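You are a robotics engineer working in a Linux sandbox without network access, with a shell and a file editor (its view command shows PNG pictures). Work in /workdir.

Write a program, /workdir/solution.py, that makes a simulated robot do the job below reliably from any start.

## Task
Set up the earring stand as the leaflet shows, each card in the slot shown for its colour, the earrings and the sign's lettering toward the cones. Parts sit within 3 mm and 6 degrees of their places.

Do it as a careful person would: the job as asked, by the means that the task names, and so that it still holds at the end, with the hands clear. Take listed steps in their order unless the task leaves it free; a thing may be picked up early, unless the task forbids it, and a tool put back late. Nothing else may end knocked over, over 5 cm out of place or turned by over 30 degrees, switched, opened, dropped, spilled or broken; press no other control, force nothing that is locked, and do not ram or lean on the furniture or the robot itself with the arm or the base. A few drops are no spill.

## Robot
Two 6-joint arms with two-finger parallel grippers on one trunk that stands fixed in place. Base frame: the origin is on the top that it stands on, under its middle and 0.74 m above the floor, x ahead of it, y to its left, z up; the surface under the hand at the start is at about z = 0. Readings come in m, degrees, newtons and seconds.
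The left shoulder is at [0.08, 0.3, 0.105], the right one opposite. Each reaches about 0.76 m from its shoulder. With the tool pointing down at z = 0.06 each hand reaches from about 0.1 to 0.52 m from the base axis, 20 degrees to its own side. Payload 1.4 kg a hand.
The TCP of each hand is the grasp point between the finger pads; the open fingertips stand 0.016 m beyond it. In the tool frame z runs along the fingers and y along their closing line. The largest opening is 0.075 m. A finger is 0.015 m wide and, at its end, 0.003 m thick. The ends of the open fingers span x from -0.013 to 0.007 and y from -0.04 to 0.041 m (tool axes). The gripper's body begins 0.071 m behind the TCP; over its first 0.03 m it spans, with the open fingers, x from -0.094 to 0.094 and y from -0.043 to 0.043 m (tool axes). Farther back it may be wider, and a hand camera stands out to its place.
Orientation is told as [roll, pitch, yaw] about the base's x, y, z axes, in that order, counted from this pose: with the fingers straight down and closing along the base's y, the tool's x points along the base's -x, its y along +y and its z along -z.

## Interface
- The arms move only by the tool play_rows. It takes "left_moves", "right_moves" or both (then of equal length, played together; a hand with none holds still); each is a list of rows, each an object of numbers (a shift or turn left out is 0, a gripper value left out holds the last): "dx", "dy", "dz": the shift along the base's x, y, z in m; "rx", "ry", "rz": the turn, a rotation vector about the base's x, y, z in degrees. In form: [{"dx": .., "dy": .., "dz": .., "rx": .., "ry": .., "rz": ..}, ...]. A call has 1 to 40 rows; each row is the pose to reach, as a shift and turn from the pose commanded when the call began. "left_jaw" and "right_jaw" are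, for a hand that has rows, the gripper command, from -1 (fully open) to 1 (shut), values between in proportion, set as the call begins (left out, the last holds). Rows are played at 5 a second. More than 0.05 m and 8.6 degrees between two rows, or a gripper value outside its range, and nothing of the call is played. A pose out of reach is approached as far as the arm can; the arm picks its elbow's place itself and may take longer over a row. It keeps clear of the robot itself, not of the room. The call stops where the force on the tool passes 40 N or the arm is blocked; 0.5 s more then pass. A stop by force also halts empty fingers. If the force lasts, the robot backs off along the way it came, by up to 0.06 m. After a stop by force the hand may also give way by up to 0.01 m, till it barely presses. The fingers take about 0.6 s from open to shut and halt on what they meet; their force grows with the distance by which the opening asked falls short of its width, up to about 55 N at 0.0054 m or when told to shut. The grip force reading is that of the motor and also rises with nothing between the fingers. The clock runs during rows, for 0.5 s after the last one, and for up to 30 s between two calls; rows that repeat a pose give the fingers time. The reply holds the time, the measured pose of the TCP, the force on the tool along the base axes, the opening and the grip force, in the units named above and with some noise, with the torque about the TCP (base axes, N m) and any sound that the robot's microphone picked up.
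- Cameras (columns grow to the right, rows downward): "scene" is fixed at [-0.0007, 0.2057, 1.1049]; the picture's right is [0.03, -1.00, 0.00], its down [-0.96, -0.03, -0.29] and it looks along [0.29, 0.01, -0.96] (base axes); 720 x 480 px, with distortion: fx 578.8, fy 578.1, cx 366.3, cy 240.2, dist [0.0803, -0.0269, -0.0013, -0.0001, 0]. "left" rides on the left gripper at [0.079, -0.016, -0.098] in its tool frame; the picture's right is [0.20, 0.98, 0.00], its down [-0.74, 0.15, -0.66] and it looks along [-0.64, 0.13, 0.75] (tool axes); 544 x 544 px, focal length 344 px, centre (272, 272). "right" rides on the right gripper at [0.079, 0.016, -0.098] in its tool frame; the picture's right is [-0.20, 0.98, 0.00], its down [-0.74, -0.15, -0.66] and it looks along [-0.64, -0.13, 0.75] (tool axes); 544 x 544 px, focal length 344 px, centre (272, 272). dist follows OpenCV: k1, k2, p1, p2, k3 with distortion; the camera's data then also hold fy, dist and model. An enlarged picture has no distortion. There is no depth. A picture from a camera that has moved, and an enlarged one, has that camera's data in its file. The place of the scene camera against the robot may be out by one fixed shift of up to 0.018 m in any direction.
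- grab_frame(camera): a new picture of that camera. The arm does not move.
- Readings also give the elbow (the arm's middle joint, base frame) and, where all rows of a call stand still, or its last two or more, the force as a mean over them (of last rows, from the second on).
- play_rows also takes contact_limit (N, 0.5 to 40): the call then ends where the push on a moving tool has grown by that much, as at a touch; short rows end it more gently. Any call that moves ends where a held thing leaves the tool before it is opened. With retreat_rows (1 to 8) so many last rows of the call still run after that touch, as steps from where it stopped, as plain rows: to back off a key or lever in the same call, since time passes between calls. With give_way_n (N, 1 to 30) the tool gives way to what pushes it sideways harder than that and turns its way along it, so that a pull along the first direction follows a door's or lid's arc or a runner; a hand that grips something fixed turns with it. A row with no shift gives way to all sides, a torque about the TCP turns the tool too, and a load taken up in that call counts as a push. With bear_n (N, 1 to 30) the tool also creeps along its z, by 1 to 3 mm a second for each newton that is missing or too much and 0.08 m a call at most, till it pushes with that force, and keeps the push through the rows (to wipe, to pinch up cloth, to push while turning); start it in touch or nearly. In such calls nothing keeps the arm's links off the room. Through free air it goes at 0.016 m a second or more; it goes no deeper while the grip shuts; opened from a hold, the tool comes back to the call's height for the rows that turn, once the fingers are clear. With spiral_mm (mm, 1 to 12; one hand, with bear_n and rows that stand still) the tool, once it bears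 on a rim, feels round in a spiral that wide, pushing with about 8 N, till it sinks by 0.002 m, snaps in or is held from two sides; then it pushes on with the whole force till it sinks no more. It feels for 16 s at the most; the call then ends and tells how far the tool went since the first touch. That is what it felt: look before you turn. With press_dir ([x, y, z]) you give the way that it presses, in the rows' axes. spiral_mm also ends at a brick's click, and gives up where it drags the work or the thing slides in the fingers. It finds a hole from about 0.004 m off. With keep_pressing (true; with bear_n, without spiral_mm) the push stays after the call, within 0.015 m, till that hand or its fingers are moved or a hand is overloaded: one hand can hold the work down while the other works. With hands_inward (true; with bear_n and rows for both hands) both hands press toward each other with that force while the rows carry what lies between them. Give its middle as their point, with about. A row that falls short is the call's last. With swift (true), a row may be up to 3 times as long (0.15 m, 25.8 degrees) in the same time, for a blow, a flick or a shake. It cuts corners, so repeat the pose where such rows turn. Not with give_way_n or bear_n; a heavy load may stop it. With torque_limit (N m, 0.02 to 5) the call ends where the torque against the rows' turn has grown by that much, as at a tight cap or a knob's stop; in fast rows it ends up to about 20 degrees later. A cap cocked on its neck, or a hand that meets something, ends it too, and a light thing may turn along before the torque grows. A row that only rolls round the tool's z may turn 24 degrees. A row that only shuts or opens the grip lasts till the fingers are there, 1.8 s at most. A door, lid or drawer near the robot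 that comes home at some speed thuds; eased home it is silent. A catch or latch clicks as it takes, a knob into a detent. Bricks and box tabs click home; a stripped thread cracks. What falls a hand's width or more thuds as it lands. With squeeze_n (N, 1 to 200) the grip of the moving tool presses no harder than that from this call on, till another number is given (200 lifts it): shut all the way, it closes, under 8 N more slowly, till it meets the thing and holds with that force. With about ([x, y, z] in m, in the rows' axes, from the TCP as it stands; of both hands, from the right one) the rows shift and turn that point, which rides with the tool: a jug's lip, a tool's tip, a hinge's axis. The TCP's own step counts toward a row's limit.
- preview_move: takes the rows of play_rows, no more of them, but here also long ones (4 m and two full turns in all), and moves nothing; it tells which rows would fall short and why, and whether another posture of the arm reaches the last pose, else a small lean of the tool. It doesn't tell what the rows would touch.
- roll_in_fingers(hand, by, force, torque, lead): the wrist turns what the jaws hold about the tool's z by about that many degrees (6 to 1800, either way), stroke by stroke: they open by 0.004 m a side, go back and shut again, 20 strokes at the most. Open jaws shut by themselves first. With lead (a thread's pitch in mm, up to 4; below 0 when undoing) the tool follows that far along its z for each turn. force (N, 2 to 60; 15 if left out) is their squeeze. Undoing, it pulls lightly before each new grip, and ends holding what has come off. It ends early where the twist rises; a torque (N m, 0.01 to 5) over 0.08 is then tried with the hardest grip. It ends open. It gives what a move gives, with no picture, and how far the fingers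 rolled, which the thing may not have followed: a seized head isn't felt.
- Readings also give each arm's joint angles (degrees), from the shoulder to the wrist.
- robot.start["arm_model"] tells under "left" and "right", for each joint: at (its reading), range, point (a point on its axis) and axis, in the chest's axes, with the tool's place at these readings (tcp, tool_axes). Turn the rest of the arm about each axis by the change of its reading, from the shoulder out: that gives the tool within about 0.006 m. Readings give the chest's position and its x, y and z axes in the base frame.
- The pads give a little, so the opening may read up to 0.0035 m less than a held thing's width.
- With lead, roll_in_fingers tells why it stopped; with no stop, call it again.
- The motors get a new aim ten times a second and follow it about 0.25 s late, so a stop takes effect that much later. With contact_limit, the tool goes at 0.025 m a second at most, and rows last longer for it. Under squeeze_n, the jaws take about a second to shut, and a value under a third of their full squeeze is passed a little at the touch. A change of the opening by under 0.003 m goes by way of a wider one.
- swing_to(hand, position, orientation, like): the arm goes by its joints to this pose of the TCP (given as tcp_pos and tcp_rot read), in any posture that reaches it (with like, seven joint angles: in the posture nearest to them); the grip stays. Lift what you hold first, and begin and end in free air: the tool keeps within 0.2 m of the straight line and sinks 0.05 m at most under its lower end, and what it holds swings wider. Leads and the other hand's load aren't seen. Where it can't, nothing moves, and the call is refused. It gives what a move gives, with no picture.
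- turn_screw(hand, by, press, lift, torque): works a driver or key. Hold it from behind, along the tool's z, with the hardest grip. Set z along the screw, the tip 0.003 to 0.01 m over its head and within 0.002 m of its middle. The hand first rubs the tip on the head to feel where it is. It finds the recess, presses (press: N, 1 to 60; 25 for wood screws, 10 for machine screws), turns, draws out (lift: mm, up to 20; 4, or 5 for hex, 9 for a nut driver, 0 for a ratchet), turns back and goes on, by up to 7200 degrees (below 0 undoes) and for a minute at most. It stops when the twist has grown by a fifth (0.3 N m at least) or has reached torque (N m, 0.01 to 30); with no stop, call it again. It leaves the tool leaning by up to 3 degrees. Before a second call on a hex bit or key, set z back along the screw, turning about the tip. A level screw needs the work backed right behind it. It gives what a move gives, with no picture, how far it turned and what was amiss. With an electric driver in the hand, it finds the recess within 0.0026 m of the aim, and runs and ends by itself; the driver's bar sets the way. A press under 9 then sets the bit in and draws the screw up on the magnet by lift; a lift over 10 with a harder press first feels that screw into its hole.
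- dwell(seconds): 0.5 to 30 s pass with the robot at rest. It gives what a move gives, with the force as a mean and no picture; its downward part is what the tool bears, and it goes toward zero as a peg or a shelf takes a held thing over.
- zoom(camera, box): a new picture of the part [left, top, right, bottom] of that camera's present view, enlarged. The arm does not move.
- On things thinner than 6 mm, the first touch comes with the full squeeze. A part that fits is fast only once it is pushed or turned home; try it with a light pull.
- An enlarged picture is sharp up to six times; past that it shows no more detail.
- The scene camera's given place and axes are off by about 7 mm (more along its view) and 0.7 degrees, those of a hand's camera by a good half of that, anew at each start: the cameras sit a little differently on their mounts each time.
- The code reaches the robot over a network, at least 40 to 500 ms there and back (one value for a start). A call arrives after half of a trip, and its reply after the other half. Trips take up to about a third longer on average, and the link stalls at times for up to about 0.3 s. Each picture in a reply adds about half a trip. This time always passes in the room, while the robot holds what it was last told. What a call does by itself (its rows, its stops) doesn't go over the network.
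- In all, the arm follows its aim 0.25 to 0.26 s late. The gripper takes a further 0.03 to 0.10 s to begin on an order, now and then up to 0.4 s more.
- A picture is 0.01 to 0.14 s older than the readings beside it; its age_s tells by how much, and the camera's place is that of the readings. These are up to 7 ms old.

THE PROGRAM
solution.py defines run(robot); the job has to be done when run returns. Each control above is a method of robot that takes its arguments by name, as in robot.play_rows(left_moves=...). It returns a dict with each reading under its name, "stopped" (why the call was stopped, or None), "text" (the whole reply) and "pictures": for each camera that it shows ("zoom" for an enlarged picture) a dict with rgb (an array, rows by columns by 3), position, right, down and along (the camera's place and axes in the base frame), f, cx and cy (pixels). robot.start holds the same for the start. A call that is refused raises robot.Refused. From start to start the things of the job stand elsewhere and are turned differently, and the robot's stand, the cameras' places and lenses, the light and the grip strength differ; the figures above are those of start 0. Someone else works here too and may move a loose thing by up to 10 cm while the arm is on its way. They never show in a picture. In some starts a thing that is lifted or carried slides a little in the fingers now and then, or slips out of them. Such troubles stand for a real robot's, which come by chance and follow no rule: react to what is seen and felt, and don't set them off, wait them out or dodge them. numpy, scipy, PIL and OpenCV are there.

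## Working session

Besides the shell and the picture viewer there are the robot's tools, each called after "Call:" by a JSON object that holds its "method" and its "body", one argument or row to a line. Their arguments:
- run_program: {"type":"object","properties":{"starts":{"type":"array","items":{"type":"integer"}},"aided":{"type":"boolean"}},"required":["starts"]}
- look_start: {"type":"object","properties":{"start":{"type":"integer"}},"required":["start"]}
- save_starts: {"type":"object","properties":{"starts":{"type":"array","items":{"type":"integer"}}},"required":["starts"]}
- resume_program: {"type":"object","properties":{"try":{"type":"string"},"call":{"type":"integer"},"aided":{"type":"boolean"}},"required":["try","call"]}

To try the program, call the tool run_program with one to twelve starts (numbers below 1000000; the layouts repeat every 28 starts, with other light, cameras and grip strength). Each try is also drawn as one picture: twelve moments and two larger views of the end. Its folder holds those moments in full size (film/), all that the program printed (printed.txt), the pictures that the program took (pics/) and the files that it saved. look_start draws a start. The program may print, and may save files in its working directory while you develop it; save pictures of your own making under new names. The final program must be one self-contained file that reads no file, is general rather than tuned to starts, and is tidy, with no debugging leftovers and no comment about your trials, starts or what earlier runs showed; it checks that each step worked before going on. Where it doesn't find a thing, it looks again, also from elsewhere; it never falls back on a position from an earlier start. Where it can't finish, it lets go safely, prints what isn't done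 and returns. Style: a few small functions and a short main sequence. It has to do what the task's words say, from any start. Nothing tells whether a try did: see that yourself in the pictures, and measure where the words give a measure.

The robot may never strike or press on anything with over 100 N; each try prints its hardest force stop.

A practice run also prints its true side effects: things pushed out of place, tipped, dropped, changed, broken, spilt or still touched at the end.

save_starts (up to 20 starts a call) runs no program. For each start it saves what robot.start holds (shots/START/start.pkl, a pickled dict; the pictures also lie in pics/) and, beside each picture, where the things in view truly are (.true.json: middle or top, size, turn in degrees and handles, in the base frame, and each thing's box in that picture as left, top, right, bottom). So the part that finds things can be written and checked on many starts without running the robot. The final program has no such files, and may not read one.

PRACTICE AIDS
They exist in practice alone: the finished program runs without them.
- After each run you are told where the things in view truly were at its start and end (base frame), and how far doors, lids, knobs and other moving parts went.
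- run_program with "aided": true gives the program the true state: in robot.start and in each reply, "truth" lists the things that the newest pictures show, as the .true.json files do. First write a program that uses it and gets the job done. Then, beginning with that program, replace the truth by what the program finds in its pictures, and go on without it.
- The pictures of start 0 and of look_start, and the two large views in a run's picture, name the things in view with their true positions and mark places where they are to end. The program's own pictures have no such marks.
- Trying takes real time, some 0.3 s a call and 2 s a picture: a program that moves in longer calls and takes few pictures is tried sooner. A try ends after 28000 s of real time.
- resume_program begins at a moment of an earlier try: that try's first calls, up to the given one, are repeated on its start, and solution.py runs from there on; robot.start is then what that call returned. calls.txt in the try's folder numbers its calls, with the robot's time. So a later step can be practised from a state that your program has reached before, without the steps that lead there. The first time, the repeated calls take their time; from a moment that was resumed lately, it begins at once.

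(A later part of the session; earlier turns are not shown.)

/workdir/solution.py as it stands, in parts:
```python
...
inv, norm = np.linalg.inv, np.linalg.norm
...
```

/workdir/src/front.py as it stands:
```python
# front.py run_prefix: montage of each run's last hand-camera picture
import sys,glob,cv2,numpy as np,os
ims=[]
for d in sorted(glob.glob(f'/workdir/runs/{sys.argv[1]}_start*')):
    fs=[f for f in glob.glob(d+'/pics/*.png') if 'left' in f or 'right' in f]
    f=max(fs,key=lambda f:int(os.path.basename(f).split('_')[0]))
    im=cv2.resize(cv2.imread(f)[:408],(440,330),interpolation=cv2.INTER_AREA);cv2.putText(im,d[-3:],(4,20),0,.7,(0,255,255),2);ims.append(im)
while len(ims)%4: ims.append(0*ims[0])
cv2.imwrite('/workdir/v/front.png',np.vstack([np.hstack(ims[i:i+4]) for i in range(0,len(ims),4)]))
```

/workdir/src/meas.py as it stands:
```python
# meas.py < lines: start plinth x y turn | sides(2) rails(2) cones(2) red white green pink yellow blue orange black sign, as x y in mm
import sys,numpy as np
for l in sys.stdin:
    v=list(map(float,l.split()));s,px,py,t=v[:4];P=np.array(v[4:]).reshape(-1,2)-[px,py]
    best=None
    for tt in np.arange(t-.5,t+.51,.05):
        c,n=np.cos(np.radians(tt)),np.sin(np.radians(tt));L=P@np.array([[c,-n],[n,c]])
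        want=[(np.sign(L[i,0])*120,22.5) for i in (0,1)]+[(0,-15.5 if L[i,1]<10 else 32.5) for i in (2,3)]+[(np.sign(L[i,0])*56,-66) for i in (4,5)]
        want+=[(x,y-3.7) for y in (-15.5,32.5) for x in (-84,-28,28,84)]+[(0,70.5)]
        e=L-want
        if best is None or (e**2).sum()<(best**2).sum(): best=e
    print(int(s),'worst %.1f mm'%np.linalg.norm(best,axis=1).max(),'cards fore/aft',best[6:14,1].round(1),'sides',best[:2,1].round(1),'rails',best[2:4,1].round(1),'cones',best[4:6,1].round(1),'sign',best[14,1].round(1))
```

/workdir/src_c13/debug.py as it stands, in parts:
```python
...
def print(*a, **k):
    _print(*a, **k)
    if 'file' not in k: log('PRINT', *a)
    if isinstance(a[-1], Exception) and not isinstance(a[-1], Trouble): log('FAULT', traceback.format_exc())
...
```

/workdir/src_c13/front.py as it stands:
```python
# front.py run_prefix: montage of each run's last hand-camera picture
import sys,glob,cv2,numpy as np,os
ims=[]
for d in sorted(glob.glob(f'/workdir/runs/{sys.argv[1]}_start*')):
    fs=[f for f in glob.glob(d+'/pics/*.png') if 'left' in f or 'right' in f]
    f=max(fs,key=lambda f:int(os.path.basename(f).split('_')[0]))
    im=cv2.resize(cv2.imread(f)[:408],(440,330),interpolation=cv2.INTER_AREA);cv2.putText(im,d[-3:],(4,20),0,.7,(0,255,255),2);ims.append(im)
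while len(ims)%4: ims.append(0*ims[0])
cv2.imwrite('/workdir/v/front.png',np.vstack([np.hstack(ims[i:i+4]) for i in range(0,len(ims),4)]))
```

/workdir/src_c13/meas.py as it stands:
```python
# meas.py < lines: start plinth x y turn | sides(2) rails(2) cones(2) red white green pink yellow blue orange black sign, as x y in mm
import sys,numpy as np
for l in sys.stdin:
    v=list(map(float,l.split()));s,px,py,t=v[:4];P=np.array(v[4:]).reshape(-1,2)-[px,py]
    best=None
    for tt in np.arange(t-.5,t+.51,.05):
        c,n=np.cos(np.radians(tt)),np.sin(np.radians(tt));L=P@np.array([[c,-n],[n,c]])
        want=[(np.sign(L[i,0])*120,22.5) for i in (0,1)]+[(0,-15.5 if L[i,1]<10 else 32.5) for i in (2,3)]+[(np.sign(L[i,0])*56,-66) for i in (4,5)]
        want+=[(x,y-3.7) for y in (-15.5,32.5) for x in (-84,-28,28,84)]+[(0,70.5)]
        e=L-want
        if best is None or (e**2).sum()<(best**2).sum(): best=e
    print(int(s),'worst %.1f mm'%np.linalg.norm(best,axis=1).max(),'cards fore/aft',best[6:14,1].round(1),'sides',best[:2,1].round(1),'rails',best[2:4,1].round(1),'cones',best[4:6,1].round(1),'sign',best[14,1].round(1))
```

Call:
{"method": "run_program", "body": {
  "starts": [304,305,306,307,308,309,310,311,312,313,314,322]
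}}

```text
start 304: the program ran to its end; ended at 2582 s after 1071 calls; force stops 0; side effects: none; picture: runs/034_start304/film.png
truly, at the start (base frame, m): slate plinth middle [0.291, 0.247, 0.018], turned -91.0 degrees; stepped side middle [0.459, 0.641, 0.112], turned -1.0 degrees; slotted rail middle [0.063, 0.493, 0.013], turned 114.0 degrees; ring cone middle [0.225, -0.011, 0.036], turned 54.0 degrees; stepped side middle [0.456, 0.497, 0.112], turned -1.0 degrees; slotted rail middle [0.251, 0.571, 0.022], turned -91.0 degrees; ring cone middle [0.276, -0.026, 0.036], turned -110.0 degrees; red display card middle [0.417, -0.094, 0.044], turned -93.0 degrees; white display card middle [0.334, -0.146, 0.044], turned -93.0 degrees; green display card middle [0.423, 0.018, 0.044], turned -93.0 degrees; pink display card middle [0.34, -0.034, 0.044], turned -93.0 degrees; yellow display card middle [0.337, -0.09, 0.044], turned -93.0 degrees; blue display card middle [0.414, -0.15, 0.044], turned -93.0 degrees; orange display card middle [0.343, 0.022, 0.044], turned -93.0 degrees; black display card middle [0.42, -0.038, 0.044], turned -93.0 degrees; earring sign middle [0.387, 0.567, 0.033], turned -91.0 degrees
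truly, at the end (base frame, m): slate plinth middle [0.291, 0.247, 0.018], turned -91.0 degrees; stepped side middle [0.311, 0.126, 0.107], turned -91.0 degrees; slotted rail middle [0.323, 0.246, 0.11], turned -91.0 degrees; ring cone middle [0.226, 0.304, 0.049], turned -47.0 degrees; stepped side middle [0.316, 0.366, 0.107], turned -91.0 degrees; slotted rail middle [0.275, 0.247, 0.06], turned -91.0 degrees; ring cone middle [0.223, 0.192, 0.049], turned 149.0 degrees; red display card middle [0.272, 0.332, 0.093], turned -91.0 degrees; white display card middle [0.271, 0.276, 0.093], turned -92.0 degrees; green display card middle [0.269, 0.22, 0.093], turned -91.0 degrees; pink display card middle [0.268, 0.164, 0.093], turned -91.0 degrees; yellow display card middle [0.32, 0.33, 0.143], turned -91.0 degrees; blue display card middle [0.319, 0.274, 0.143], turned -91.0 degrees; orange display card middle [0.317, 0.219, 0.143], turned -91.0 degrees; black display card middle [0.316, 0.162, 0.143], turned -91.0 degrees; earring sign middle [0.361, 0.246, 0.203], turned -91.0 degrees
Trying again: the rail didn't go in
Trying again: the rail didn't go in
Trying again: the rail doesn't sit in its place
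Trying again: the rail didn't go in
Trying again: the rail didn't go in
Trying again: the rail isn't where it was
Trying again: the rail isn't where it was
Trying again: the rail doesn't sit in its place
Trying again: it can't be told which way round the rail is
Trying again: it can't be told which way round the rail is
Trying again: it can't be told which way round the rail is
The stand is set up.

start 305: the program ran to its end; ended at 1679 s after 885 calls; force stops 0; side effects: none; picture: runs/034_start305/film.png
truly, at the start (base frame, m): slate plinth middle [0.348, 0.078, 0.018], turned 172.0 degrees; stepped side middle [0.447, 0.43, 0.112], turned 0.0 degrees; slotted rail middle [0.56, 0.427, 0.013], turned -89.0 degrees; ring cone middle [0.421, -0.09, 0.027], turned 35.0 degrees; stepped side middle [0.447, 0.286, 0.112], turned 0.0 degrees; slotted rail middle [0.315, 0.43, 0.022], turned 75.0 degrees; red display card middle [0.408, -0.288, 0.044], turned -90.0 degrees; white display card middle [0.328, -0.344, 0.044], turned -90.0 degrees; green display card middle [0.408, -0.176, 0.044], turned -90.0 degrees; pink display card middle [0.328, -0.232, 0.044], turned -90.0 degrees; yellow display card middle [0.328, -0.288, 0.044], turned -90.0 degrees; blue display card middle [0.408, -0.344, 0.044], turned -90.0 degrees; orange display card middle [0.328, -0.176, 0.044], turned -90.0 degrees; black display card middle [0.408, -0.232, 0.044], turned -90.0 degrees; earring sign middle [0.377, 0.355, 0.033], turned -90.0 degrees; card board middle [0.339, -0.26, 0.012], turned -90.0 degrees
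truly, at the end (base frame, m): slate plinth middle [0.348, 0.078, 0.018], turned 172.0 degrees; stepped side middle [0.226, 0.073, 0.107], turned 172.0 degrees; slotted rail middle [0.344, 0.046, 0.11], turned 172.0 degrees; ring cone middle [0.302, 0.152, 0.049], turned -76.0 degrees; stepped side middle [0.464, 0.038, 0.107], turned 172.0 degrees; slotted rail middle [0.351, 0.093, 0.06], turned -8.0 degrees; ring cone middle [0.413, 0.135, 0.049], turned 63.0 degrees; red display card middle [0.434, 0.086, 0.093], turned 172.0 degrees; white display card middle [0.379, 0.094, 0.093], turned 172.0 degrees; green display card middle [0.324, 0.102, 0.093], turned 172.0 degrees; pink display card middle [0.268, 0.111, 0.093], turned 172.0 degrees; yellow display card middle [0.428, 0.038, 0.143], turned 172.0 degrees; blue display card middle [0.372, 0.046, 0.143], turned 172.0 degrees; orange display card middle [0.316, 0.055, 0.143], turned 172.0 degrees; black display card middle [0.261, 0.063, 0.143], turned 172.0 degrees; earring sign middle [0.338, 0.008, 0.203], turned 172.0 degrees
Trying again: the rail isn't where it was
Trying again: the rail didn't go in
Trying again: the rail didn't go in
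Trying again: the rail doesn't sit in its place
The stand is set up.

start 306: the program ran to its end; ended at 1510 s after 796 calls; force stops 0; side effects: none; picture: runs/034_start306/film.png
truly, at the start (base frame, m): slate plinth middle [0.262, 0.116, 0.018], turned -18.0 degrees; stepped side middle [0.447, 0.534, 0.112], turned 0.0 degrees; slotted rail middle [0.538, 0.547, 0.013], turned 86.0 degrees; ring cone middle [0.273, -0.161, 0.036], turned -127.0 degrees; stepped side middle [0.448, 0.39, 0.112], turned 0.0 degrees; slotted rail middle [0.28, 0.402, 0.022], turned -79.0 degrees; ring cone middle [0.284, -0.235, 0.036], turned 16.0 degrees; red display card middle [0.408, -0.188, 0.044], turned -90.0 degrees; white display card middle [0.328, -0.244, 0.044], turned -90.0 degrees; green display card middle [0.408, -0.076, 0.044], turned -90.0 degrees; pink display card middle [0.328, -0.132, 0.044], turned -90.0 degrees; yellow display card middle [0.328, -0.188, 0.044], turned -90.0 degrees; blue display card middle [0.408, -0.244, 0.044], turned -90.0 degrees; orange display card middle [0.328, -0.076, 0.044], turned -90.0 degrees; black display card middle [0.408, -0.132, 0.044], turned -90.0 degrees; earring sign middle [0.378, 0.459, 0.033], turned -90.0 degrees
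truly, at the end (base frame, m): slate plinth middle [0.262, 0.116, 0.018], turned -18.0 degrees; stepped side middle [0.155, 0.175, 0.107], turned -18.0 degrees; slotted rail middle [0.273, 0.146, 0.11], turned -18.0 degrees; ring cone middle [0.295, 0.035, 0.049], turned 58.0 degrees; stepped side middle [0.383, 0.1, 0.107], turned -18.0 degrees; slotted rail middle [0.257, 0.101, 0.06], turned 162.0 degrees; ring cone middle [0.188, 0.071, 0.049], turned -54.0 degrees; red display card middle [0.176, 0.123, 0.093], turned -18.0 degrees; white display card middle [0.229, 0.104, 0.093], turned -18.0 degrees; green display card middle [0.282, 0.088, 0.093], turned -18.0 degrees; pink display card middle [0.336, 0.07, 0.093], turned -18.0 degrees; yellow display card middle [0.191, 0.167, 0.143], turned -18.0 degrees; blue display card middle [0.245, 0.151, 0.143], turned -18.0 degrees; orange display card middle [0.298, 0.133, 0.143], turned -18.0 degrees; black display card middle [0.352, 0.116, 0.143], turned -18.0 degrees; earring sign middle [0.284, 0.183, 0.203], turned -18.0 degrees
Trying again: the plinth isn't where it was
Trying again: the plinth isn't where it was
Trying again: the plinth isn't where it was
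Trying again: the rail doesn't sit in its place
The stand is set up.

start 307: the program ran to its end; ended at 1226 s after 642 calls; force stops 0; side effects: none; picture: runs/034_start307/film.png
truly, at the start (base frame, m): slate plinth middle [0.298, 0.23, 0.018], turned -92.0 degrees; stepped side middle [0.394, 0.682, 0.112], turned 16.0 degrees; slotted rail middle [0.281, 0.572, 0.022], turned -74.0 degrees; ring cone middle [0.248, -0.161, 0.036], turned -177.0 degrees; stepped side middle [0.433, 0.543, 0.112], turned 16.0 degrees; slotted rail middle [0.124, 0.543, 0.019], turned 43.0 degrees; ring cone middle [0.134, -0.146, 0.027], turned -53.0 degrees; red display card middle [0.408, -0.088, 0.044], turned -90.0 degrees; white display card middle [0.328, -0.144, 0.044], turned -90.0 degrees; green display card middle [0.408, 0.024, 0.044], turned -90.0 degrees; pink display card middle [0.328, -0.032, 0.044], turned -90.0 degrees; yellow display card middle [0.328, -0.088, 0.044], turned -90.0 degrees; blue display card middle [0.408, -0.144, 0.044], turned -90.0 degrees; orange display card middle [0.328, 0.024, 0.044], turned -90.0 degrees; black display card middle [0.408, -0.032, 0.044], turned -90.0 degrees; earring sign middle [0.347, 0.59, 0.033], turned -74.0 degrees
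truly, at the end (base frame, m): slate plinth middle [0.298, 0.23, 0.018], turned -92.0 degrees; stepped side middle [0.317, 0.109, 0.107], turned -92.0 degrees; slotted rail middle [0.33, 0.229, 0.11], turned 88.0 degrees; ring cone middle [0.234, 0.288, 0.049], turned 107.0 degrees; stepped side middle [0.324, 0.349, 0.107], turned -92.0 degrees; slotted rail middle [0.282, 0.231, 0.06], turned 88.0 degrees; ring cone middle [0.23, 0.177, 0.049], turned -62.0 degrees; red display card middle [0.281, 0.315, 0.093], turned -92.0 degrees; white display card middle [0.279, 0.258, 0.093], turned -92.0 degrees; green display card middle [0.276, 0.203, 0.093], turned -92.0 degrees; pink display card middle [0.275, 0.147, 0.093], turned -92.0 degrees; yellow display card middle [0.328, 0.312, 0.143], turned -92.0 degrees; blue display card middle [0.326, 0.257, 0.143], turned -92.0 degrees; orange display card middle [0.324, 0.201, 0.143], turned -92.0 degrees; black display card middle [0.323, 0.145, 0.143], turned -92.0 degrees; earring sign middle [0.368, 0.228, 0.203], turned -92.0 degrees
Trying again: the cone isn't where it was
The stand is set up.

start 308: the program ran to its end; ended at 1515 s after 772 calls; force stops 0; side effects: none; picture: runs/034_start308/film.png
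truly, at the start (base frame, m): slate plinth middle [0.305, 0.239, 0.018], turned -94.0 degrees; stepped side middle [0.454, 0.626, 0.112], turned 0.0 degrees; slotted rail middle [0.116, 0.53, 0.013], turned -80.0 degrees; ring cone middle [0.363, -0.127, 0.036], turned -8.0 degrees; stepped side middle [0.455, 0.482, 0.112], turned 0.0 degrees; slotted rail middle [0.308, 0.551, 0.022], turned 110.0 degrees; ring cone middle [0.409, -0.238, 0.027], turned -119.0 degrees; red display card middle [0.408, -0.088, 0.044], turned -90.0 degrees; white display card middle [0.328, -0.144, 0.044], turned -90.0 degrees; green display card middle [0.408, 0.024, 0.044], turned -90.0 degrees; pink display card middle [0.328, -0.032, 0.044], turned -90.0 degrees; yellow display card middle [0.328, -0.088, 0.044], turned -90.0 degrees; blue display card middle [0.408, -0.144, 0.044], turned -90.0 degrees; orange display card middle [0.328, 0.024, 0.044], turned -90.0 degrees; black display card middle [0.408, -0.032, 0.044], turned -90.0 degrees; earring sign middle [0.385, 0.551, 0.033], turned -90.0 degrees
truly, at the end (base frame, m): slate plinth middle [0.305, 0.239, 0.018], turned -94.0 degrees; stepped side middle [0.319, 0.118, 0.107], turned -94.0 degrees; slotted rail middle [0.338, 0.237, 0.11], turned -94.0 degrees; ring cone middle [0.235, 0.189, 0.049], turned 4.0 degrees; stepped side middle [0.337, 0.357, 0.107], turned -94.0 degrees; slotted rail middle [0.29, 0.241, 0.06], turned 86.0 degrees; ring cone middle [0.244, 0.3, 0.049], turned -118.0 degrees; red display card middle [0.292, 0.325, 0.093], turned -94.0 degrees; white display card middle [0.287, 0.269, 0.093], turned -94.0 degrees; green display card middle [0.283, 0.214, 0.093], turned -94.0 degrees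; pink display card middle [0.279, 0.158, 0.093], turned -94.0 degrees; yellow display card middle [0.338, 0.321, 0.143], turned -94.0 degrees; blue display card middle [0.334, 0.265, 0.143], turned -94.0 degrees; orange display card middle [0.33, 0.209, 0.143], turned -94.0 degrees; black display card middle [0.326, 0.153, 0.143], turned -94.0 degrees; earring sign middle [0.376, 0.234, 0.203], turned -94.0 degrees
The stand is set up.

start 309: the program ran to its end; ended at 939 s after 505 calls; force stops 0; side effects: none; picture: runs/034_start309/film.png
truly, at the start (base frame, m): slate plinth middle [0.287, 0.054, 0.018], turned -90.0 degrees; stepped side middle [0.447, 0.43, 0.112], turned 0.0 degrees; slotted rail middle [0.575, 0.404, 0.013], turned 71.0 degrees; ring cone middle [0.285, -0.298, 0.036], turned -60.0 degrees; stepped side middle [0.447, 0.286, 0.112], turned 0.0 degrees; slotted rail middle [0.137, 0.143, 0.013], turned -93.0 degrees; ring cone middle [0.458, -0.034, 0.027], turned -171.0 degrees; red display card middle [0.408, -0.288, 0.044], turned -90.0 degrees; white display card middle [0.328, -0.344, 0.044], turned -90.0 degrees; green display card middle [0.408, -0.176, 0.044], turned -90.0 degrees; pink display card middle [0.328, -0.232, 0.044], turned -90.0 degrees; yellow display card middle [0.328, -0.288, 0.044], turned -90.0 degrees; blue display card middle [0.408, -0.344, 0.044], turned -90.0 degrees; orange display card middle [0.328, -0.176, 0.044], turned -90.0 degrees; black display card middle [0.408, -0.232, 0.044], turned -90.0 degrees; earring sign middle [0.377, 0.355, 0.033], turned -90.0 degrees
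truly, at the end (base frame, m): slate plinth middle [0.287, 0.054, 0.018], turned -90.0 degrees; stepped side middle [0.309, -0.067, 0.107], turned -90.0 degrees; slotted rail middle [0.319, 0.054, 0.11], turned -90.0 degrees; ring cone middle [0.221, -0.002, 0.049], turned 101.0 degrees; stepped side middle [0.311, 0.173, 0.107], turned -90.0 degrees; slotted rail middle [0.271, 0.053, 0.06], turned -90.0 degrees; ring cone middle [0.222, 0.111, 0.049], turned 72.0 degrees; red display card middle [0.267, 0.137, 0.093], turned -90.0 degrees; white display card middle [0.267, 0.081, 0.093], turned -90.0 degrees; green display card middle [0.266, 0.025, 0.093], turned -90.0 degrees; pink display card middle [0.266, -0.03, 0.093], turned -90.0 degrees; yellow display card middle [0.315, 0.137, 0.143], turned -90.0 degrees; blue display card middle [0.315, 0.082, 0.143], turned -90.0 degrees; orange display card middle [0.315, 0.025, 0.143], turned -90.0 degrees; black display card middle [0.314, -0.031, 0.143], turned -90.0 degrees; earring sign middle [0.357, 0.053, 0.203], turned -90.0 degrees
The stand is set up.

start 310: the program ran to its end; ended at 1553 s after 739 calls; force stops 0; side effects: none; picture: runs/034_start310/film.png
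truly, at the start (base frame, m): slate plinth middle [0.282, 0.216, 0.018], turned 18.0 degrees; stepped side middle [0.452, 0.616, 0.112], turned -4.0 degrees; slotted rail middle [0.284, 0.581, 0.022], turned 84.0 degrees; ring cone middle [0.144, -0.158, 0.01], turned 54.0 degrees; stepped side middle [0.442, 0.472, 0.112], turned -4.0 degrees; slotted rail middle [0.242, 0.556, 0.022], turned -94.0 degrees; ring cone middle [0.134, -0.015, 0.027], turned 54.0 degrees; red display card middle [0.408, -0.088, 0.044], turned -90.0 degrees; white display card middle [0.328, -0.144, 0.044], turned -90.0 degrees; green display card middle [0.408, 0.024, 0.044], turned -90.0 degrees; pink display card middle [0.328, -0.032, 0.044], turned -90.0 degrees; yellow display card middle [0.328, -0.088, 0.044], turned -90.0 degrees; blue display card middle [0.408, -0.144, 0.044], turned -90.0 degrees; orange display card middle [0.328, 0.024, 0.044], turned -90.0 degrees; black display card middle [0.408, -0.032, 0.044], turned -90.0 degrees; earring sign middle [0.377, 0.546, 0.033], turned -94.0 degrees
truly, at the end (base frame, m): slate plinth middle [0.282, 0.216, 0.018], turned 18.0 degrees; stepped side middle [0.389, 0.275, 0.107], turned 18.0 degrees; slotted rail middle [0.272, 0.247, 0.11], turned 18.0 degrees; ring cone middle [0.356, 0.17, 0.049], turned -69.0 degrees; stepped side middle [0.161, 0.202, 0.107], turned 18.0 degrees; slotted rail middle [0.287, 0.202, 0.06], turned -162.0 degrees; ring cone middle [0.248, 0.137, 0.049], turned 47.0 degrees; red display card middle [0.209, 0.172, 0.093], turned 18.0 degrees; white display card middle [0.262, 0.189, 0.093], turned 18.0 degrees; green display card middle [0.315, 0.206, 0.093], turned 18.0 degrees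; pink display card middle [0.369, 0.222, 0.093], turned 18.0 degrees; yellow display card middle [0.193, 0.217, 0.143], turned 18.0 degrees; blue display card middle [0.247, 0.234, 0.143], turned 18.0 degrees; orange display card middle [0.301, 0.251, 0.143], turned 18.0 degrees; black display card middle [0.354, 0.268, 0.143], turned 18.0 degrees; earring sign middle [0.26, 0.284, 0.203], turned 18.0 degrees
Trying again: the orange card isn't where it was
Trying again: the sign isn't where it was
The stand is set up.

start 311: the program ran to its end; ended at 1096 s after 560 calls; force stops 0; side effects: none; picture: runs/034_start311/film.png
truly, at the start (base frame, m): slate plinth middle [0.338, 0.247, 0.018], turned 12.0 degrees; stepped side middle [0.45, 0.62, 0.112], turned 0.0 degrees; slotted rail middle [0.327, 0.574, 0.022], turned -93.0 degrees; ring cone middle [0.277, -0.271, 0.011], turned -79.0 degrees; stepped side middle [0.45, 0.476, 0.112], turned 0.0 degrees; slotted rail middle [0.159, 0.469, 0.019], turned -3.0 degrees; ring cone middle [0.393, -0.218, 0.027], turned -144.0 degrees; red display card middle [0.408, -0.088, 0.044], turned -90.0 degrees; white display card middle [0.328, -0.144, 0.044], turned -90.0 degrees; green display card middle [0.408, 0.024, 0.044], turned -90.0 degrees; pink display card middle [0.328, -0.032, 0.044], turned -90.0 degrees; yellow display card middle [0.328, -0.088, 0.044], turned -90.0 degrees; blue display card middle [0.408, -0.144, 0.044], turned -90.0 degrees; orange display card middle [0.328, 0.024, 0.044], turned -90.0 degrees; black display card middle [0.408, -0.032, 0.044], turned -90.0 degrees; earring sign middle [0.38, 0.545, 0.033], turned -90.0 degrees
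truly, at the end (base frame, m): slate plinth middle [0.338, 0.247, 0.018], turned 12.0 degrees; stepped side middle [0.451, 0.295, 0.107], turned 12.0 degrees; slotted rail middle [0.332, 0.279, 0.11], turned -168.0 degrees; ring cone middle [0.407, 0.194, 0.049], turned 150.0 degrees; stepped side middle [0.216, 0.244, 0.107], turned 12.0 degrees; slotted rail middle [0.342, 0.232, 0.06], turned 12.0 degrees; ring cone middle [0.297, 0.171, 0.049], turned -134.0 degrees; red display card middle [0.261, 0.21, 0.093], turned 12.0 degrees; white display card middle [0.316, 0.222, 0.093], turned 12.0 degrees; green display card middle [0.37, 0.233, 0.093], turned 12.0 degrees; pink display card middle [0.425, 0.245, 0.093], turned 12.0 degrees; yellow display card middle [0.251, 0.257, 0.143], turned 12.0 degrees; blue display card middle [0.305, 0.268, 0.143], turned 12.0 degrees; orange display card middle [0.361, 0.281, 0.143], turned 12.0 degrees; black display card middle [0.415, 0.292, 0.143], turned 12.0 degrees; earring sign middle [0.323, 0.316, 0.203], turned 12.0 degrees
The stand is set up.

start 312: the program ran to its end; ended at 1004 s after 584 calls; force stops 0; side effects: none; picture: runs/034_start312/film.png
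truly, at the start (base frame, m): slate plinth middle [0.332, 0.171, 0.018], turned -166.0 degrees; stepped side middle [0.4, 0.571, 0.112], turned 7.0 degrees; slotted rail middle [0.495, 0.529, 0.013], turned -82.0 degrees; ring cone middle [0.223, -0.166, 0.036], turned 19.0 degrees; stepped side middle [0.419, 0.428, 0.112], turned 7.0 degrees; slotted rail middle [0.198, 0.532, 0.022], turned -117.0 degrees; ring cone middle [0.276, 0.003, 0.027], turned 11.0 degrees; red display card middle [0.408, -0.188, 0.044], turned -90.0 degrees; white display card middle [0.328, -0.244, 0.044], turned -90.0 degrees; green display card middle [0.408, -0.076, 0.044], turned -90.0 degrees; pink display card middle [0.328, -0.132, 0.044], turned -90.0 degrees; yellow display card middle [0.328, -0.188, 0.044], turned -90.0 degrees; blue display card middle [0.408, -0.244, 0.044], turned -90.0 degrees; orange display card middle [0.328, -0.076, 0.044], turned -90.0 degrees; black display card middle [0.408, -0.132, 0.044], turned -90.0 degrees; earring sign middle [0.34, 0.488, 0.033], turned -83.0 degrees
truly, at the end (base frame, m): slate plinth middle [0.332, 0.171, 0.018], turned -166.0 degrees; stepped side middle [0.222, 0.119, 0.107], turned -166.0 degrees; slotted rail middle [0.341, 0.14, 0.11], turned -166.0 degrees; ring cone middle [0.261, 0.221, 0.049], turned -105.0 degrees; stepped side middle [0.454, 0.179, 0.107], turned -166.0 degrees; slotted rail middle [0.329, 0.186, 0.06], turned -166.0 degrees; ring cone middle [0.37, 0.249, 0.049], turned -100.0 degrees; red display card middle [0.409, 0.211, 0.093], turned -166.0 degrees; white display card middle [0.355, 0.197, 0.093], turned -166.0 degrees; green display card middle [0.3, 0.183, 0.093], turned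 -166.0 degrees; pink display card middle [0.246, 0.17, 0.093], turned -166.0 degrees; yellow display card middle [0.421, 0.165, 0.143], turned -166.0 degrees; blue display card middle [0.367, 0.152, 0.143], turned -166.0 degrees; orange display card middle [0.313, 0.137, 0.143], turned -166.0 degrees; black display card middle [0.258, 0.123, 0.143], turned -166.0 degrees; earring sign middle [0.35, 0.103, 0.203], turned -166.0 degrees
Trying again: the right arm was stopped: out of reach
The stand is set up.

start 313: the program ran to its end; ended at 1670 s after 782 calls; force stops 0; side effects: none; picture: runs/034_start313/film.png
truly, at the start (base frame, m): slate plinth middle [0.266, 0.14, 0.018], turned 6.0 degrees; stepped side middle [0.445, 0.527, 0.112], turned -4.0 degrees; slotted rail middle [0.412, 0.573, 0.022], turned -91.0 degrees; ring cone middle [0.467, 0.121, 0.027], turned -112.0 degrees; stepped side middle [0.436, 0.383, 0.112], turned -4.0 degrees; slotted rail middle [0.182, 0.512, 0.013], turned -95.0 degrees; ring cone middle [0.458, -0.335, 0.027], turned 166.0 degrees; red display card middle [0.408, -0.188, 0.044], turned -90.0 degrees; white display card middle [0.328, -0.244, 0.044], turned -90.0 degrees; green display card middle [0.408, -0.076, 0.044], turned -90.0 degrees; pink display card middle [0.328, -0.132, 0.044], turned -90.0 degrees; yellow display card middle [0.328, -0.188, 0.044], turned -90.0 degrees; blue display card middle [0.408, -0.244, 0.044], turned -90.0 degrees; orange display card middle [0.328, -0.076, 0.044], turned -90.0 degrees; black display card middle [0.408, -0.132, 0.044], turned -90.0 degrees; earring sign middle [0.37, 0.456, 0.033], turned -94.0 degrees
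truly, at the end (base frame, m): slate plinth middle [0.266, 0.14, 0.018], turned 6.0 degrees; stepped side middle [0.383, 0.176, 0.107], turned 6.0 degrees; slotted rail middle [0.267, 0.125, 0.06], turned -174.0 degrees; ring cone middle [0.328, 0.081, 0.049], turned -81.0 degrees; stepped side middle [0.144, 0.15, 0.107], turned 6.0 degrees; slotted rail middle [0.262, 0.172, 0.11], turned -174.0 degrees; ring cone middle [0.217, 0.069, 0.049], turned -153.0 degrees; red display card middle [0.185, 0.11, 0.093], turned 6.0 degrees; white display card middle [0.24, 0.117, 0.093], turned 6.0 degrees; green display card middle [0.296, 0.123, 0.093], turned 6.0 degrees; pink display card middle [0.351, 0.129, 0.093], turned 6.0 degrees; black display card middle [0.346, 0.177, 0.143], turned 6.0 degrees; earring sign middle [0.258, 0.21, 0.203], turned 6.0 degrees; rail board middle [0.332, 0.459, 0.014], turned -94.0 degrees; card board middle [0.339, -0.16, 0.012], turned -90.0 degrees; purple display cloth middle [0.386, -0.601, 0.016]
Trying again: the right arm was stopped: stopped in row 20 (right hand): the held thing left the tool; the commanded pose is now the measured one
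Trying again: the cone isn't where it was
The stand is set up.

start 314: the program ran to its end; ended at 1138 s after 565 calls; force stops 0; side effects: none; picture: runs/034_start314/film.png
truly, at the start (base frame, m): slate plinth middle [0.239, 0.047, 0.018], turned -175.0 degrees; stepped side middle [0.447, 0.43, 0.112], turned 0.0 degrees; slotted rail middle [0.309, 0.355, 0.022], turned -90.0 degrees; ring cone middle [0.456, -0.339, 0.036], turned 25.0 degrees; stepped side middle [0.447, 0.286, 0.112], turned 0.0 degrees; slotted rail middle [0.241, 0.355, 0.022], turned -90.0 degrees; ring cone middle [0.577, -0.22, 0.027], turned -103.0 degrees; red display card middle [0.408, -0.288, 0.044], turned -90.0 degrees; white display card middle [0.328, -0.344, 0.044], turned -90.0 degrees; green display card middle [0.408, -0.176, 0.044], turned -90.0 degrees; pink display card middle [0.328, -0.232, 0.044], turned -90.0 degrees; yellow display card middle [0.328, -0.288, 0.044], turned -90.0 degrees; blue display card middle [0.408, -0.344, 0.044], turned -90.0 degrees; orange display card middle [0.328, -0.176, 0.044], turned -90.0 degrees; black display card middle [0.408, -0.232, 0.044], turned -90.0 degrees; earring sign middle [0.377, 0.355, 0.033], turned -90.0 degrees
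truly, at the end (base frame, m): slate plinth middle [0.239, 0.047, 0.018], turned -175.0 degrees; stepped side middle [0.121, 0.014, 0.107], turned -175.0 degrees; slotted rail middle [0.242, 0.015, 0.11], turned -175.0 degrees; ring cone middle [0.177, 0.108, 0.049], turned -140.0 degrees; stepped side middle [0.361, 0.035, 0.107], turned -175.0 degrees; slotted rail middle [0.238, 0.063, 0.06], turned -175.0 degrees; ring cone middle [0.289, 0.119, 0.049], turned 177.0 degrees; red display card middle [0.321, 0.075, 0.093], turned -175.0 degrees; white display card middle [0.265, 0.07, 0.093], turned -175.0 degrees; green display card middle [0.209, 0.065, 0.093], turned -175.0 degrees; pink display card middle [0.154, 0.06, 0.093], turned -175.0 degrees; yellow display card middle [0.325, 0.027, 0.143], turned -175.0 degrees; blue display card middle [0.269, 0.022, 0.143], turned -175.0 degrees; orange display card middle [0.213, 0.017, 0.143], turned -175.0 degrees; black display card middle [0.158, 0.012, 0.143], turned -175.0 degrees; earring sign middle [0.245, -0.024, 0.203], turned -175.0 degrees
The stand is set up.

start 322: the program ran to its end; ended at 1401 s after 746 calls; force stops 0; side effects: none; picture: runs/034_start322/film.png
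truly, at the start (base frame, m): slate plinth middle [0.319, 0.054, 0.018], turned -90.0 degrees; stepped side middle [0.447, 0.43, 0.112], turned 0.0 degrees; slotted rail middle [0.238, 0.4, 0.022], turned -84.0 degrees; ring cone middle [0.16, -0.152, 0.027], turned 93.0 degrees; stepped side middle [0.447, 0.286, 0.112], turned 0.0 degrees; slotted rail middle [0.148, 0.296, 0.013], turned 86.0 degrees; ring cone middle [0.516, -0.186, 0.01], turned -111.0 degrees; red display card middle [0.408, -0.288, 0.044], turned -90.0 degrees; white display card middle [0.328, -0.344, 0.044], turned -90.0 degrees; green display card middle [0.408, -0.176, 0.044], turned -90.0 degrees; pink display card middle [0.328, -0.232, 0.044], turned -90.0 degrees; yellow display card middle [0.328, -0.288, 0.044], turned -90.0 degrees; blue display card middle [0.408, -0.344, 0.044], turned -90.0 degrees; orange display card middle [0.328, -0.176, 0.044], turned -90.0 degrees; black display card middle [0.408, -0.232, 0.044], turned -90.0 degrees; earring sign middle [0.377, 0.355, 0.033], turned -90.0 degrees
truly, at the end (base frame, m): slate plinth middle [0.319, 0.054, 0.018], turned -90.0 degrees; stepped side middle [0.34, 0.174, 0.107], turned -90.0 degrees; slotted rail middle [0.303, 0.054, 0.06], turned 90.0 degrees; ring cone middle [0.253, -0.003, 0.049], turned 121.0 degrees; stepped side middle [0.342, -0.066, 0.107], turned -90.0 degrees; slotted rail middle [0.351, 0.054, 0.11], turned 90.0 degrees; ring cone middle [0.252, 0.109, 0.049], turned -162.0 degrees; red display card middle [0.297, 0.138, 0.093], turned -90.0 degrees; white display card middle [0.298, 0.083, 0.093], turned -90.0 degrees; green display card middle [0.299, 0.027, 0.093], turned -90.0 degrees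; pink display card middle [0.299, -0.029, 0.093], turned -90.0 degrees; yellow display card middle [0.346, 0.139, 0.143], turned -90.0 degrees; blue display card middle [0.346, 0.082, 0.143], turned -90.0 degrees; orange display card middle [0.347, 0.026, 0.143], turned -90.0 degrees; black display card middle [0.347, -0.03, 0.143], turned -90.0 degrees; earring sign middle [0.389, 0.054, 0.203], turned -90.0 degrees
Trying again: the sign didn't go in
The stand is set up.
```

```bash
cd /workdir; export OMP_NUM_THREADS=1; cmp solution.py runs/034_start304/solution.py && echo "solution.py is the tested file"; grep -n -i -E "debug|truth|open\(|pickle|imwrite" solution.py | head -3; python src/meas.py <<'E'
304 291 247 -91 311 126 316 366 323 246 275 247 226 304 223 192 272 332 271 276 269 220 268 164 320 330 319 274 317 219 316 162 361 246
305 348 78 172 226 73 464 38 344 46 351 93 302 152 413 135 434 86 379 94 324 102 268 111 428 38 372 46 316 55 261 63 338 8
306 262 116 -18 155 175 383 100 273 146 257 101 295 35 188 71 176 123 229 104 282 88 336 70 191 167 245 151 298 133 352 116 284 183
307 298 230 -92 317 109 324 349 330 229 282 231 234 288 230 177 281 315 279 258 276 203 275 147 328 312 326 257 324 201 323 145 368 228
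308 305 239 -94 319 118 337 357 338 237 290 241 235 189 244 300 292 325 287 269 283 214 279 158 338 321 334 265 330 209 326 153 376 234
309 287 54 -90 309 -67 311 173 319 54 271 53 221 -2 222 111 267 137 267 81 266 25 266 -30 315 137 315 82 315 25 314 -31 357 53
310 282 216 18 389 275 161 202 272 247 287 202 356 170 248 137 209 172 262 189 315 206 369 222 193 217 247 234 301 251 354 268 260 284
311 338 247 12 451 295 216 244 332 279 342 232 407 194 297 171 261 210 316 222 370 233 425 245 251 257 305 268 361 281 415 292 323 316
312 332 171 -166 222 119 454 179 341 140 329 186 261 221 370 249 409 211 355 197 300 183 246 170 421 165 367 152 313 137 258 123 350 103
314 239 47 -175 121 14 361 35 242 15 238 63 177 108 289 119 321 75 265 70 209 65 154 60 325 27 269 22 213 17 158 12 245 -24
322 319 54 -90 340 174 342 -66 303 54 351 54 253 -3 252 109 297 138 298 83 299 27 299 -29 346 139 346 82 347 26 347 -30 389 54
E
python - <<'E'
import numpy as np
P=np.array([383,176,144,150,267,125,262,172,328,81,217,69,185,110,240,117,296,123,351,129,346,177,258,210.]).reshape(-1,2)-[266,140]
W=np.array([(120,22.5),(-120,22.5),(0,-15.5),(0,32.5),(56,-66),(-56,-66),(-84,-19.2),(-28,-19.2),(28,-19.2),(84,-19.2),(84,28.8),(0,70.5)])
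c,n=np.cos(np.radians(6)),np.sin(np.radians(6));print(313,np.linalg.norm(P@np.array([[c,-n],[n,c]])-W,axis=1).round(1))
E
python src/front.py 034
```

```text
solution.py is the tested file
304 worst 2.3 mm cards fore/aft [-1.7 -1.5 -2.2 -1.9 -1.7 -1.4 -2.2 -1.9] sides [ 0.2 -0.2] rails [-0.5 -0.5] cones [-0.3 -0.7] sign -0.5
305 worst 1.8 mm cards fore/aft [-1.3 -1.2 -1.  -1.8 -0.9 -0.6 -1.4 -1.3] sides [0.3 0.1] rails [-0.3  0.2] cones [-0.5  0.1] sign 0.2
306 worst 2.6 mm cards fore/aft [-1.  -2.5 -1.2 -1.4 -2.5 -0.9 -1.4 -0.7] sides [0.1 0.1] rails [-0.6 -0.3] cones [-0.6  0.1] sign 0.0
307 worst 1.9 mm cards fore/aft [-0.6 -0.7 -1.9 -1.  -1.5 -1.7 -1.9 -1. ] sides [ 0.5 -0.5] rails [-0.5 -0.5] cones [ 0.1 -0.2] sign -0.5
308 worst 2.2 mm cards fore/aft [-0.4 -1.  -0.8 -0.5 -2.2 -1.9 -1.6 -1.3] sides [0.7 0.4] rails [0.6 0.4] cones [0.  0.5] sign 0.7
309 worst 2.0 mm cards fore/aft [-1.5 -1.  -1.6 -1.1 -1.5 -1.  -0.6 -1.1] sides [0.4 0.6] rails [-0.5 -0.5] cones [0.4 0.6] sign -0.5
310 worst 1.6 mm cards fore/aft [-0.6 -0.5 -0.3 -1.5 -0.9 -1.  -1.2 -1.1] sides [1.3 0.8] rails [0.1 0.6] cones [-0.3  1. ] sign 1.0
311 worst 1.7 mm cards fore/aft [-0.8 -0.6 -1.2 -1.  -0.8 -1.3 -0.4 -0.9] sides [0.7 0.1] rails [ 0. -0.] cones [-0.3  0.3] sign 0.1
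312 worst 2.0 mm cards fore/aft [-0.2 -0.2 -0.4 -1.4 -0.7 -1.6 -0.6 -0.9] sides [0.3 0.3] rails [-0.2  0.2] cones [-0.2 -0. ] sign -0.2
314 worst 1.4 mm cards fore/aft [-1.4 -1.4 -1.4 -1.3 -1.2 -1.2 -1.2 -1.1] sides [-0.1  0.3] rails [-0.4 -0.5] cones [-0.3 -1.3] sign 0.8
322 worst 2.1 mm cards fore/aft [-2.1 -1.6 -1.  -1.5 -1.1 -1.6 -1.  -1.5] sides [-0.6 -0.4] rails [-0.5 -0.5] cones [-0.4 -0.6] sign -0.5
313 [1.1 0.3 0.7 0.7 1.  0.5 2.2 1.  0.8 0.9 0.7 0.6]
```

View /workdir/v/front.png

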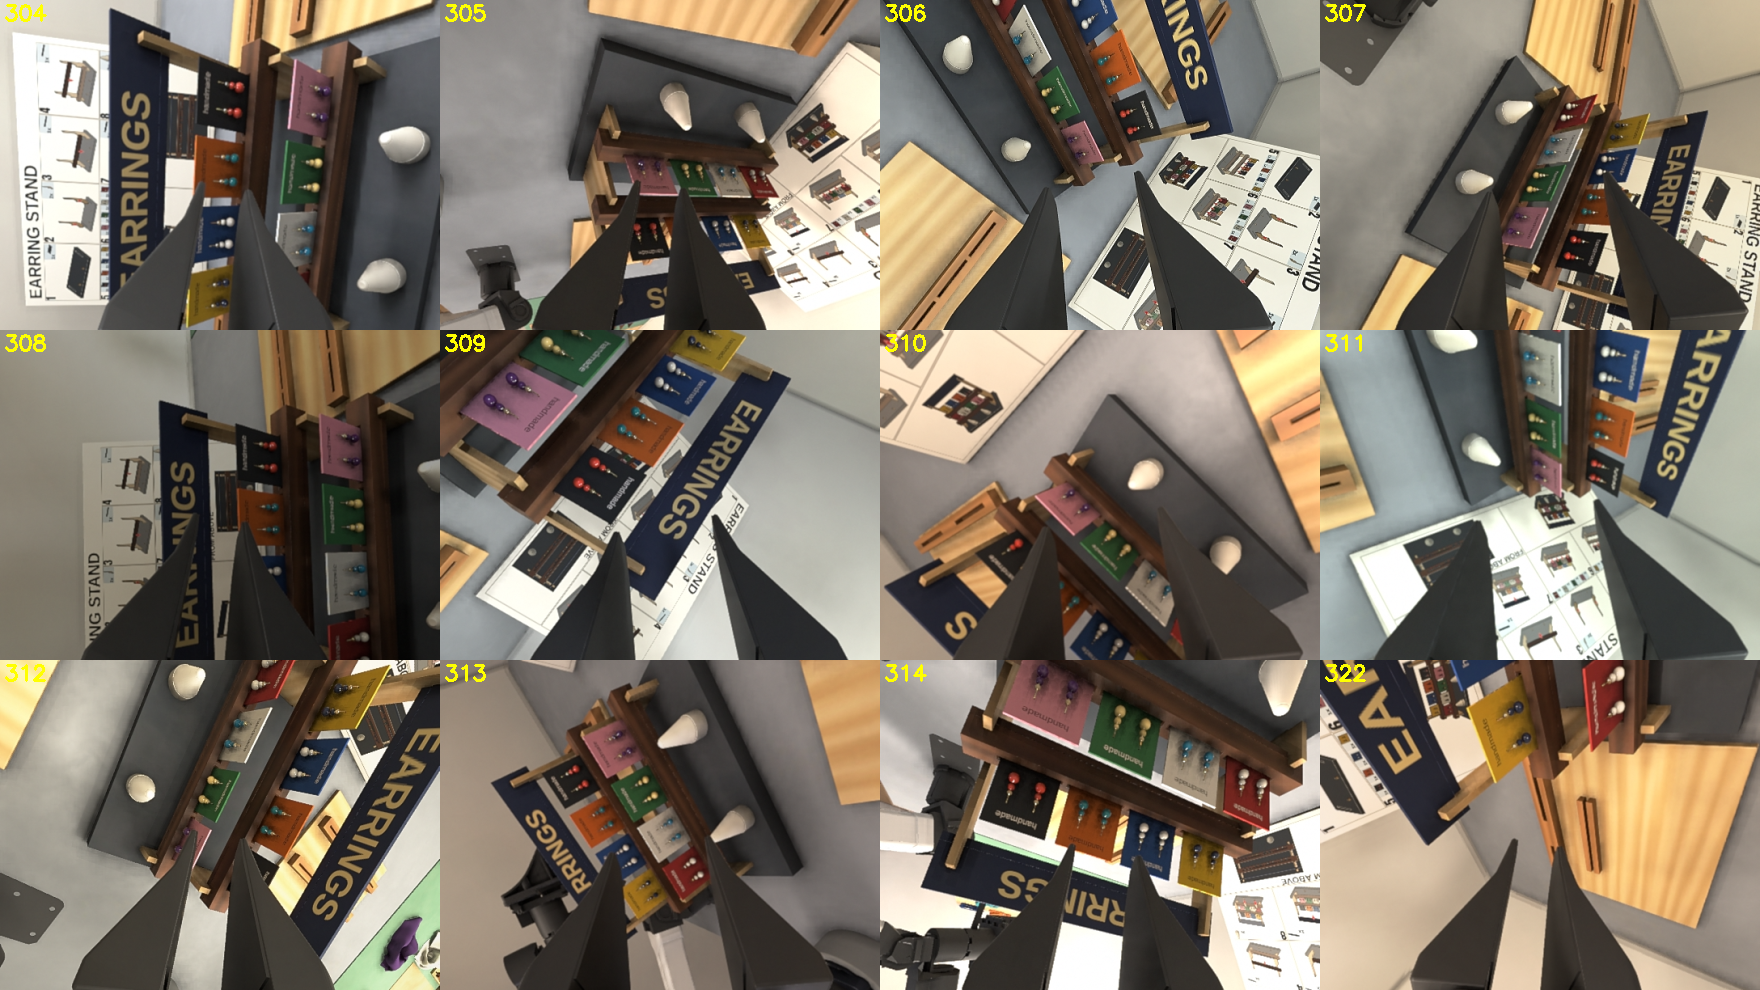

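View /workdir/runs/034_start313/film.png

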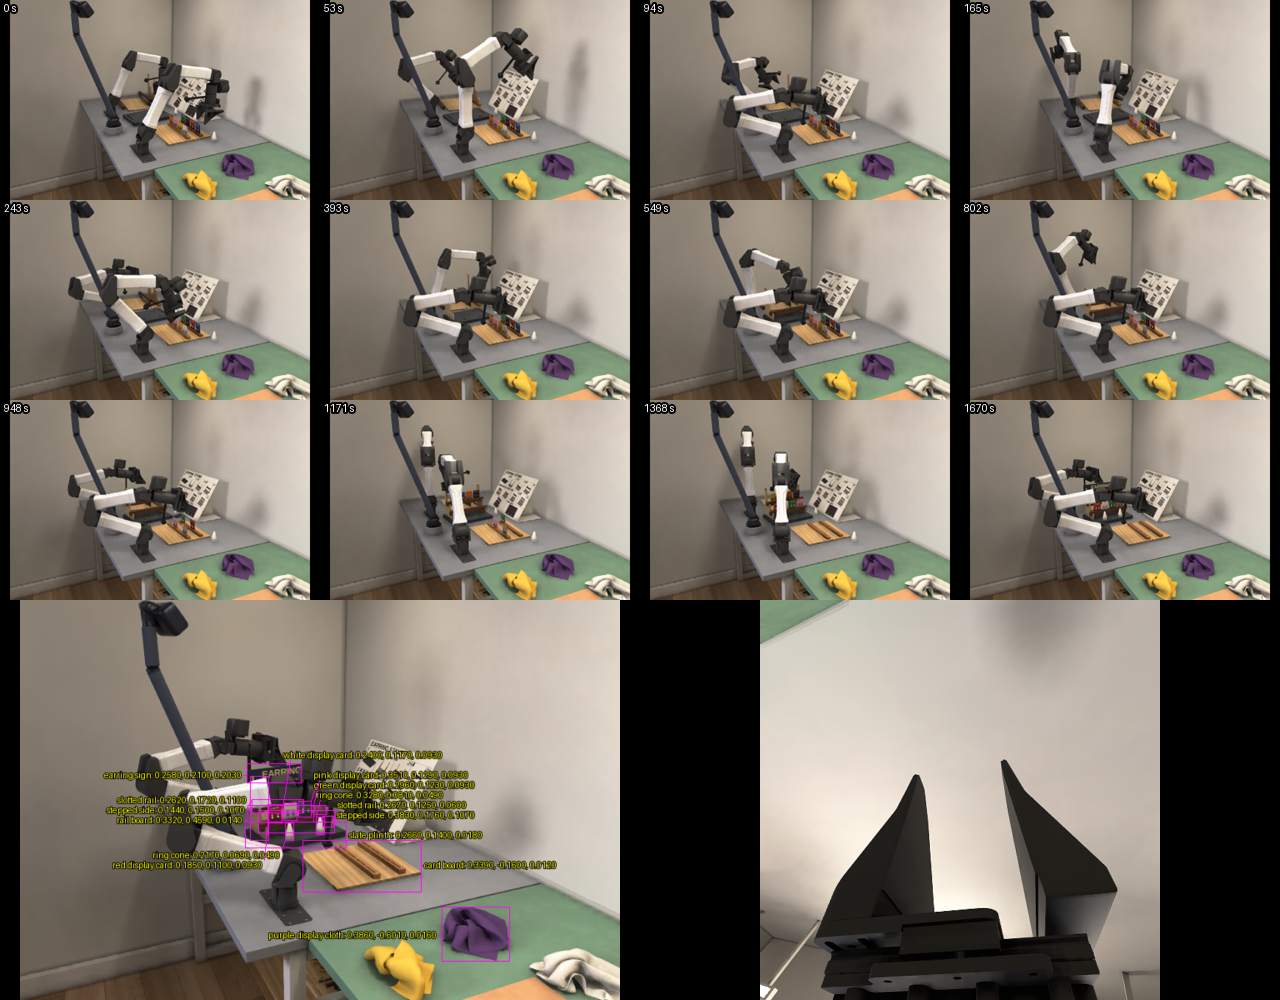

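View /workdir/runs/034_start304/film.png

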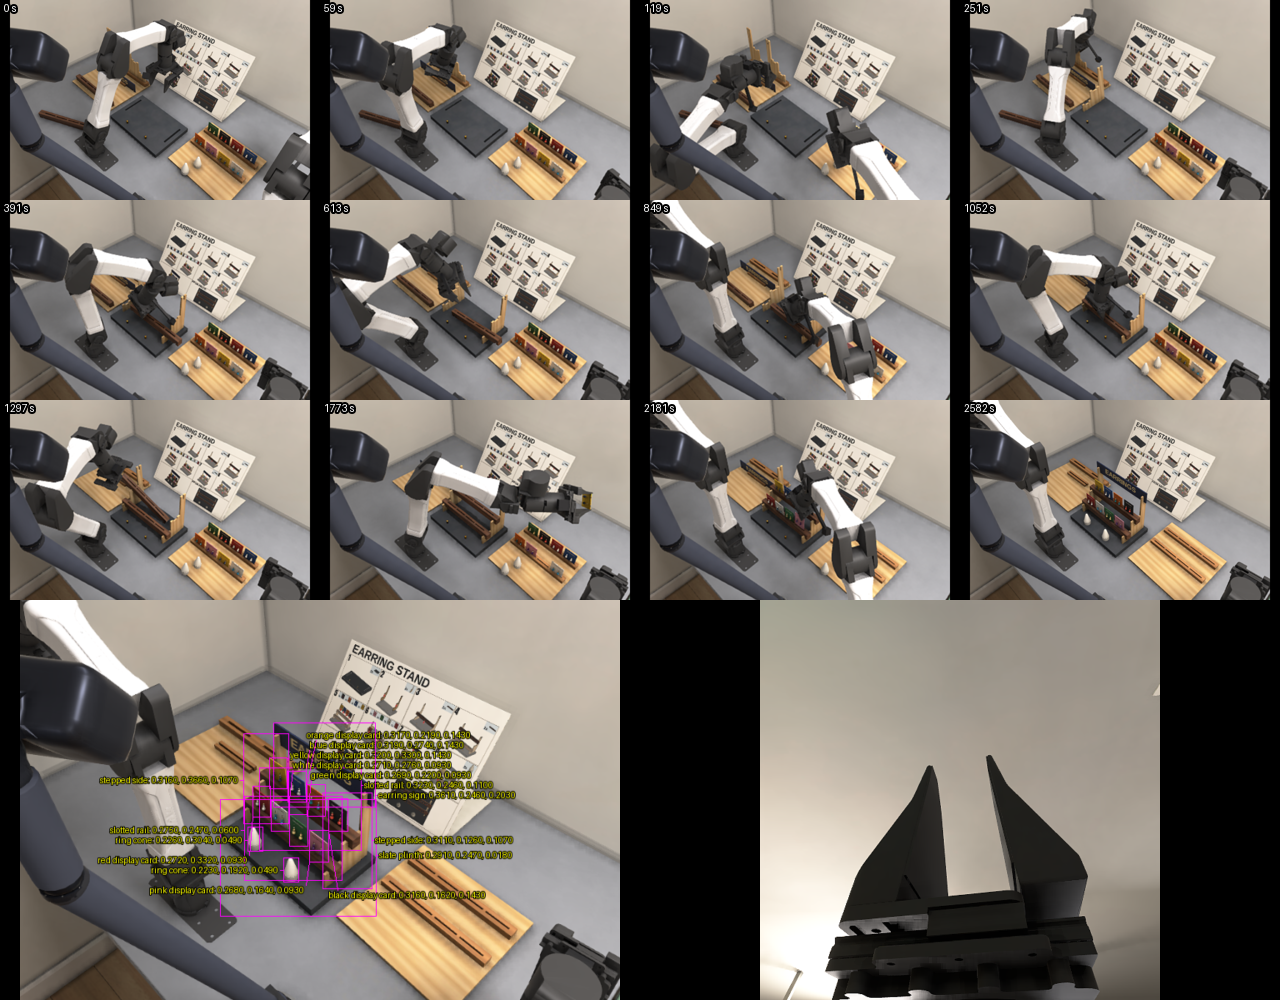

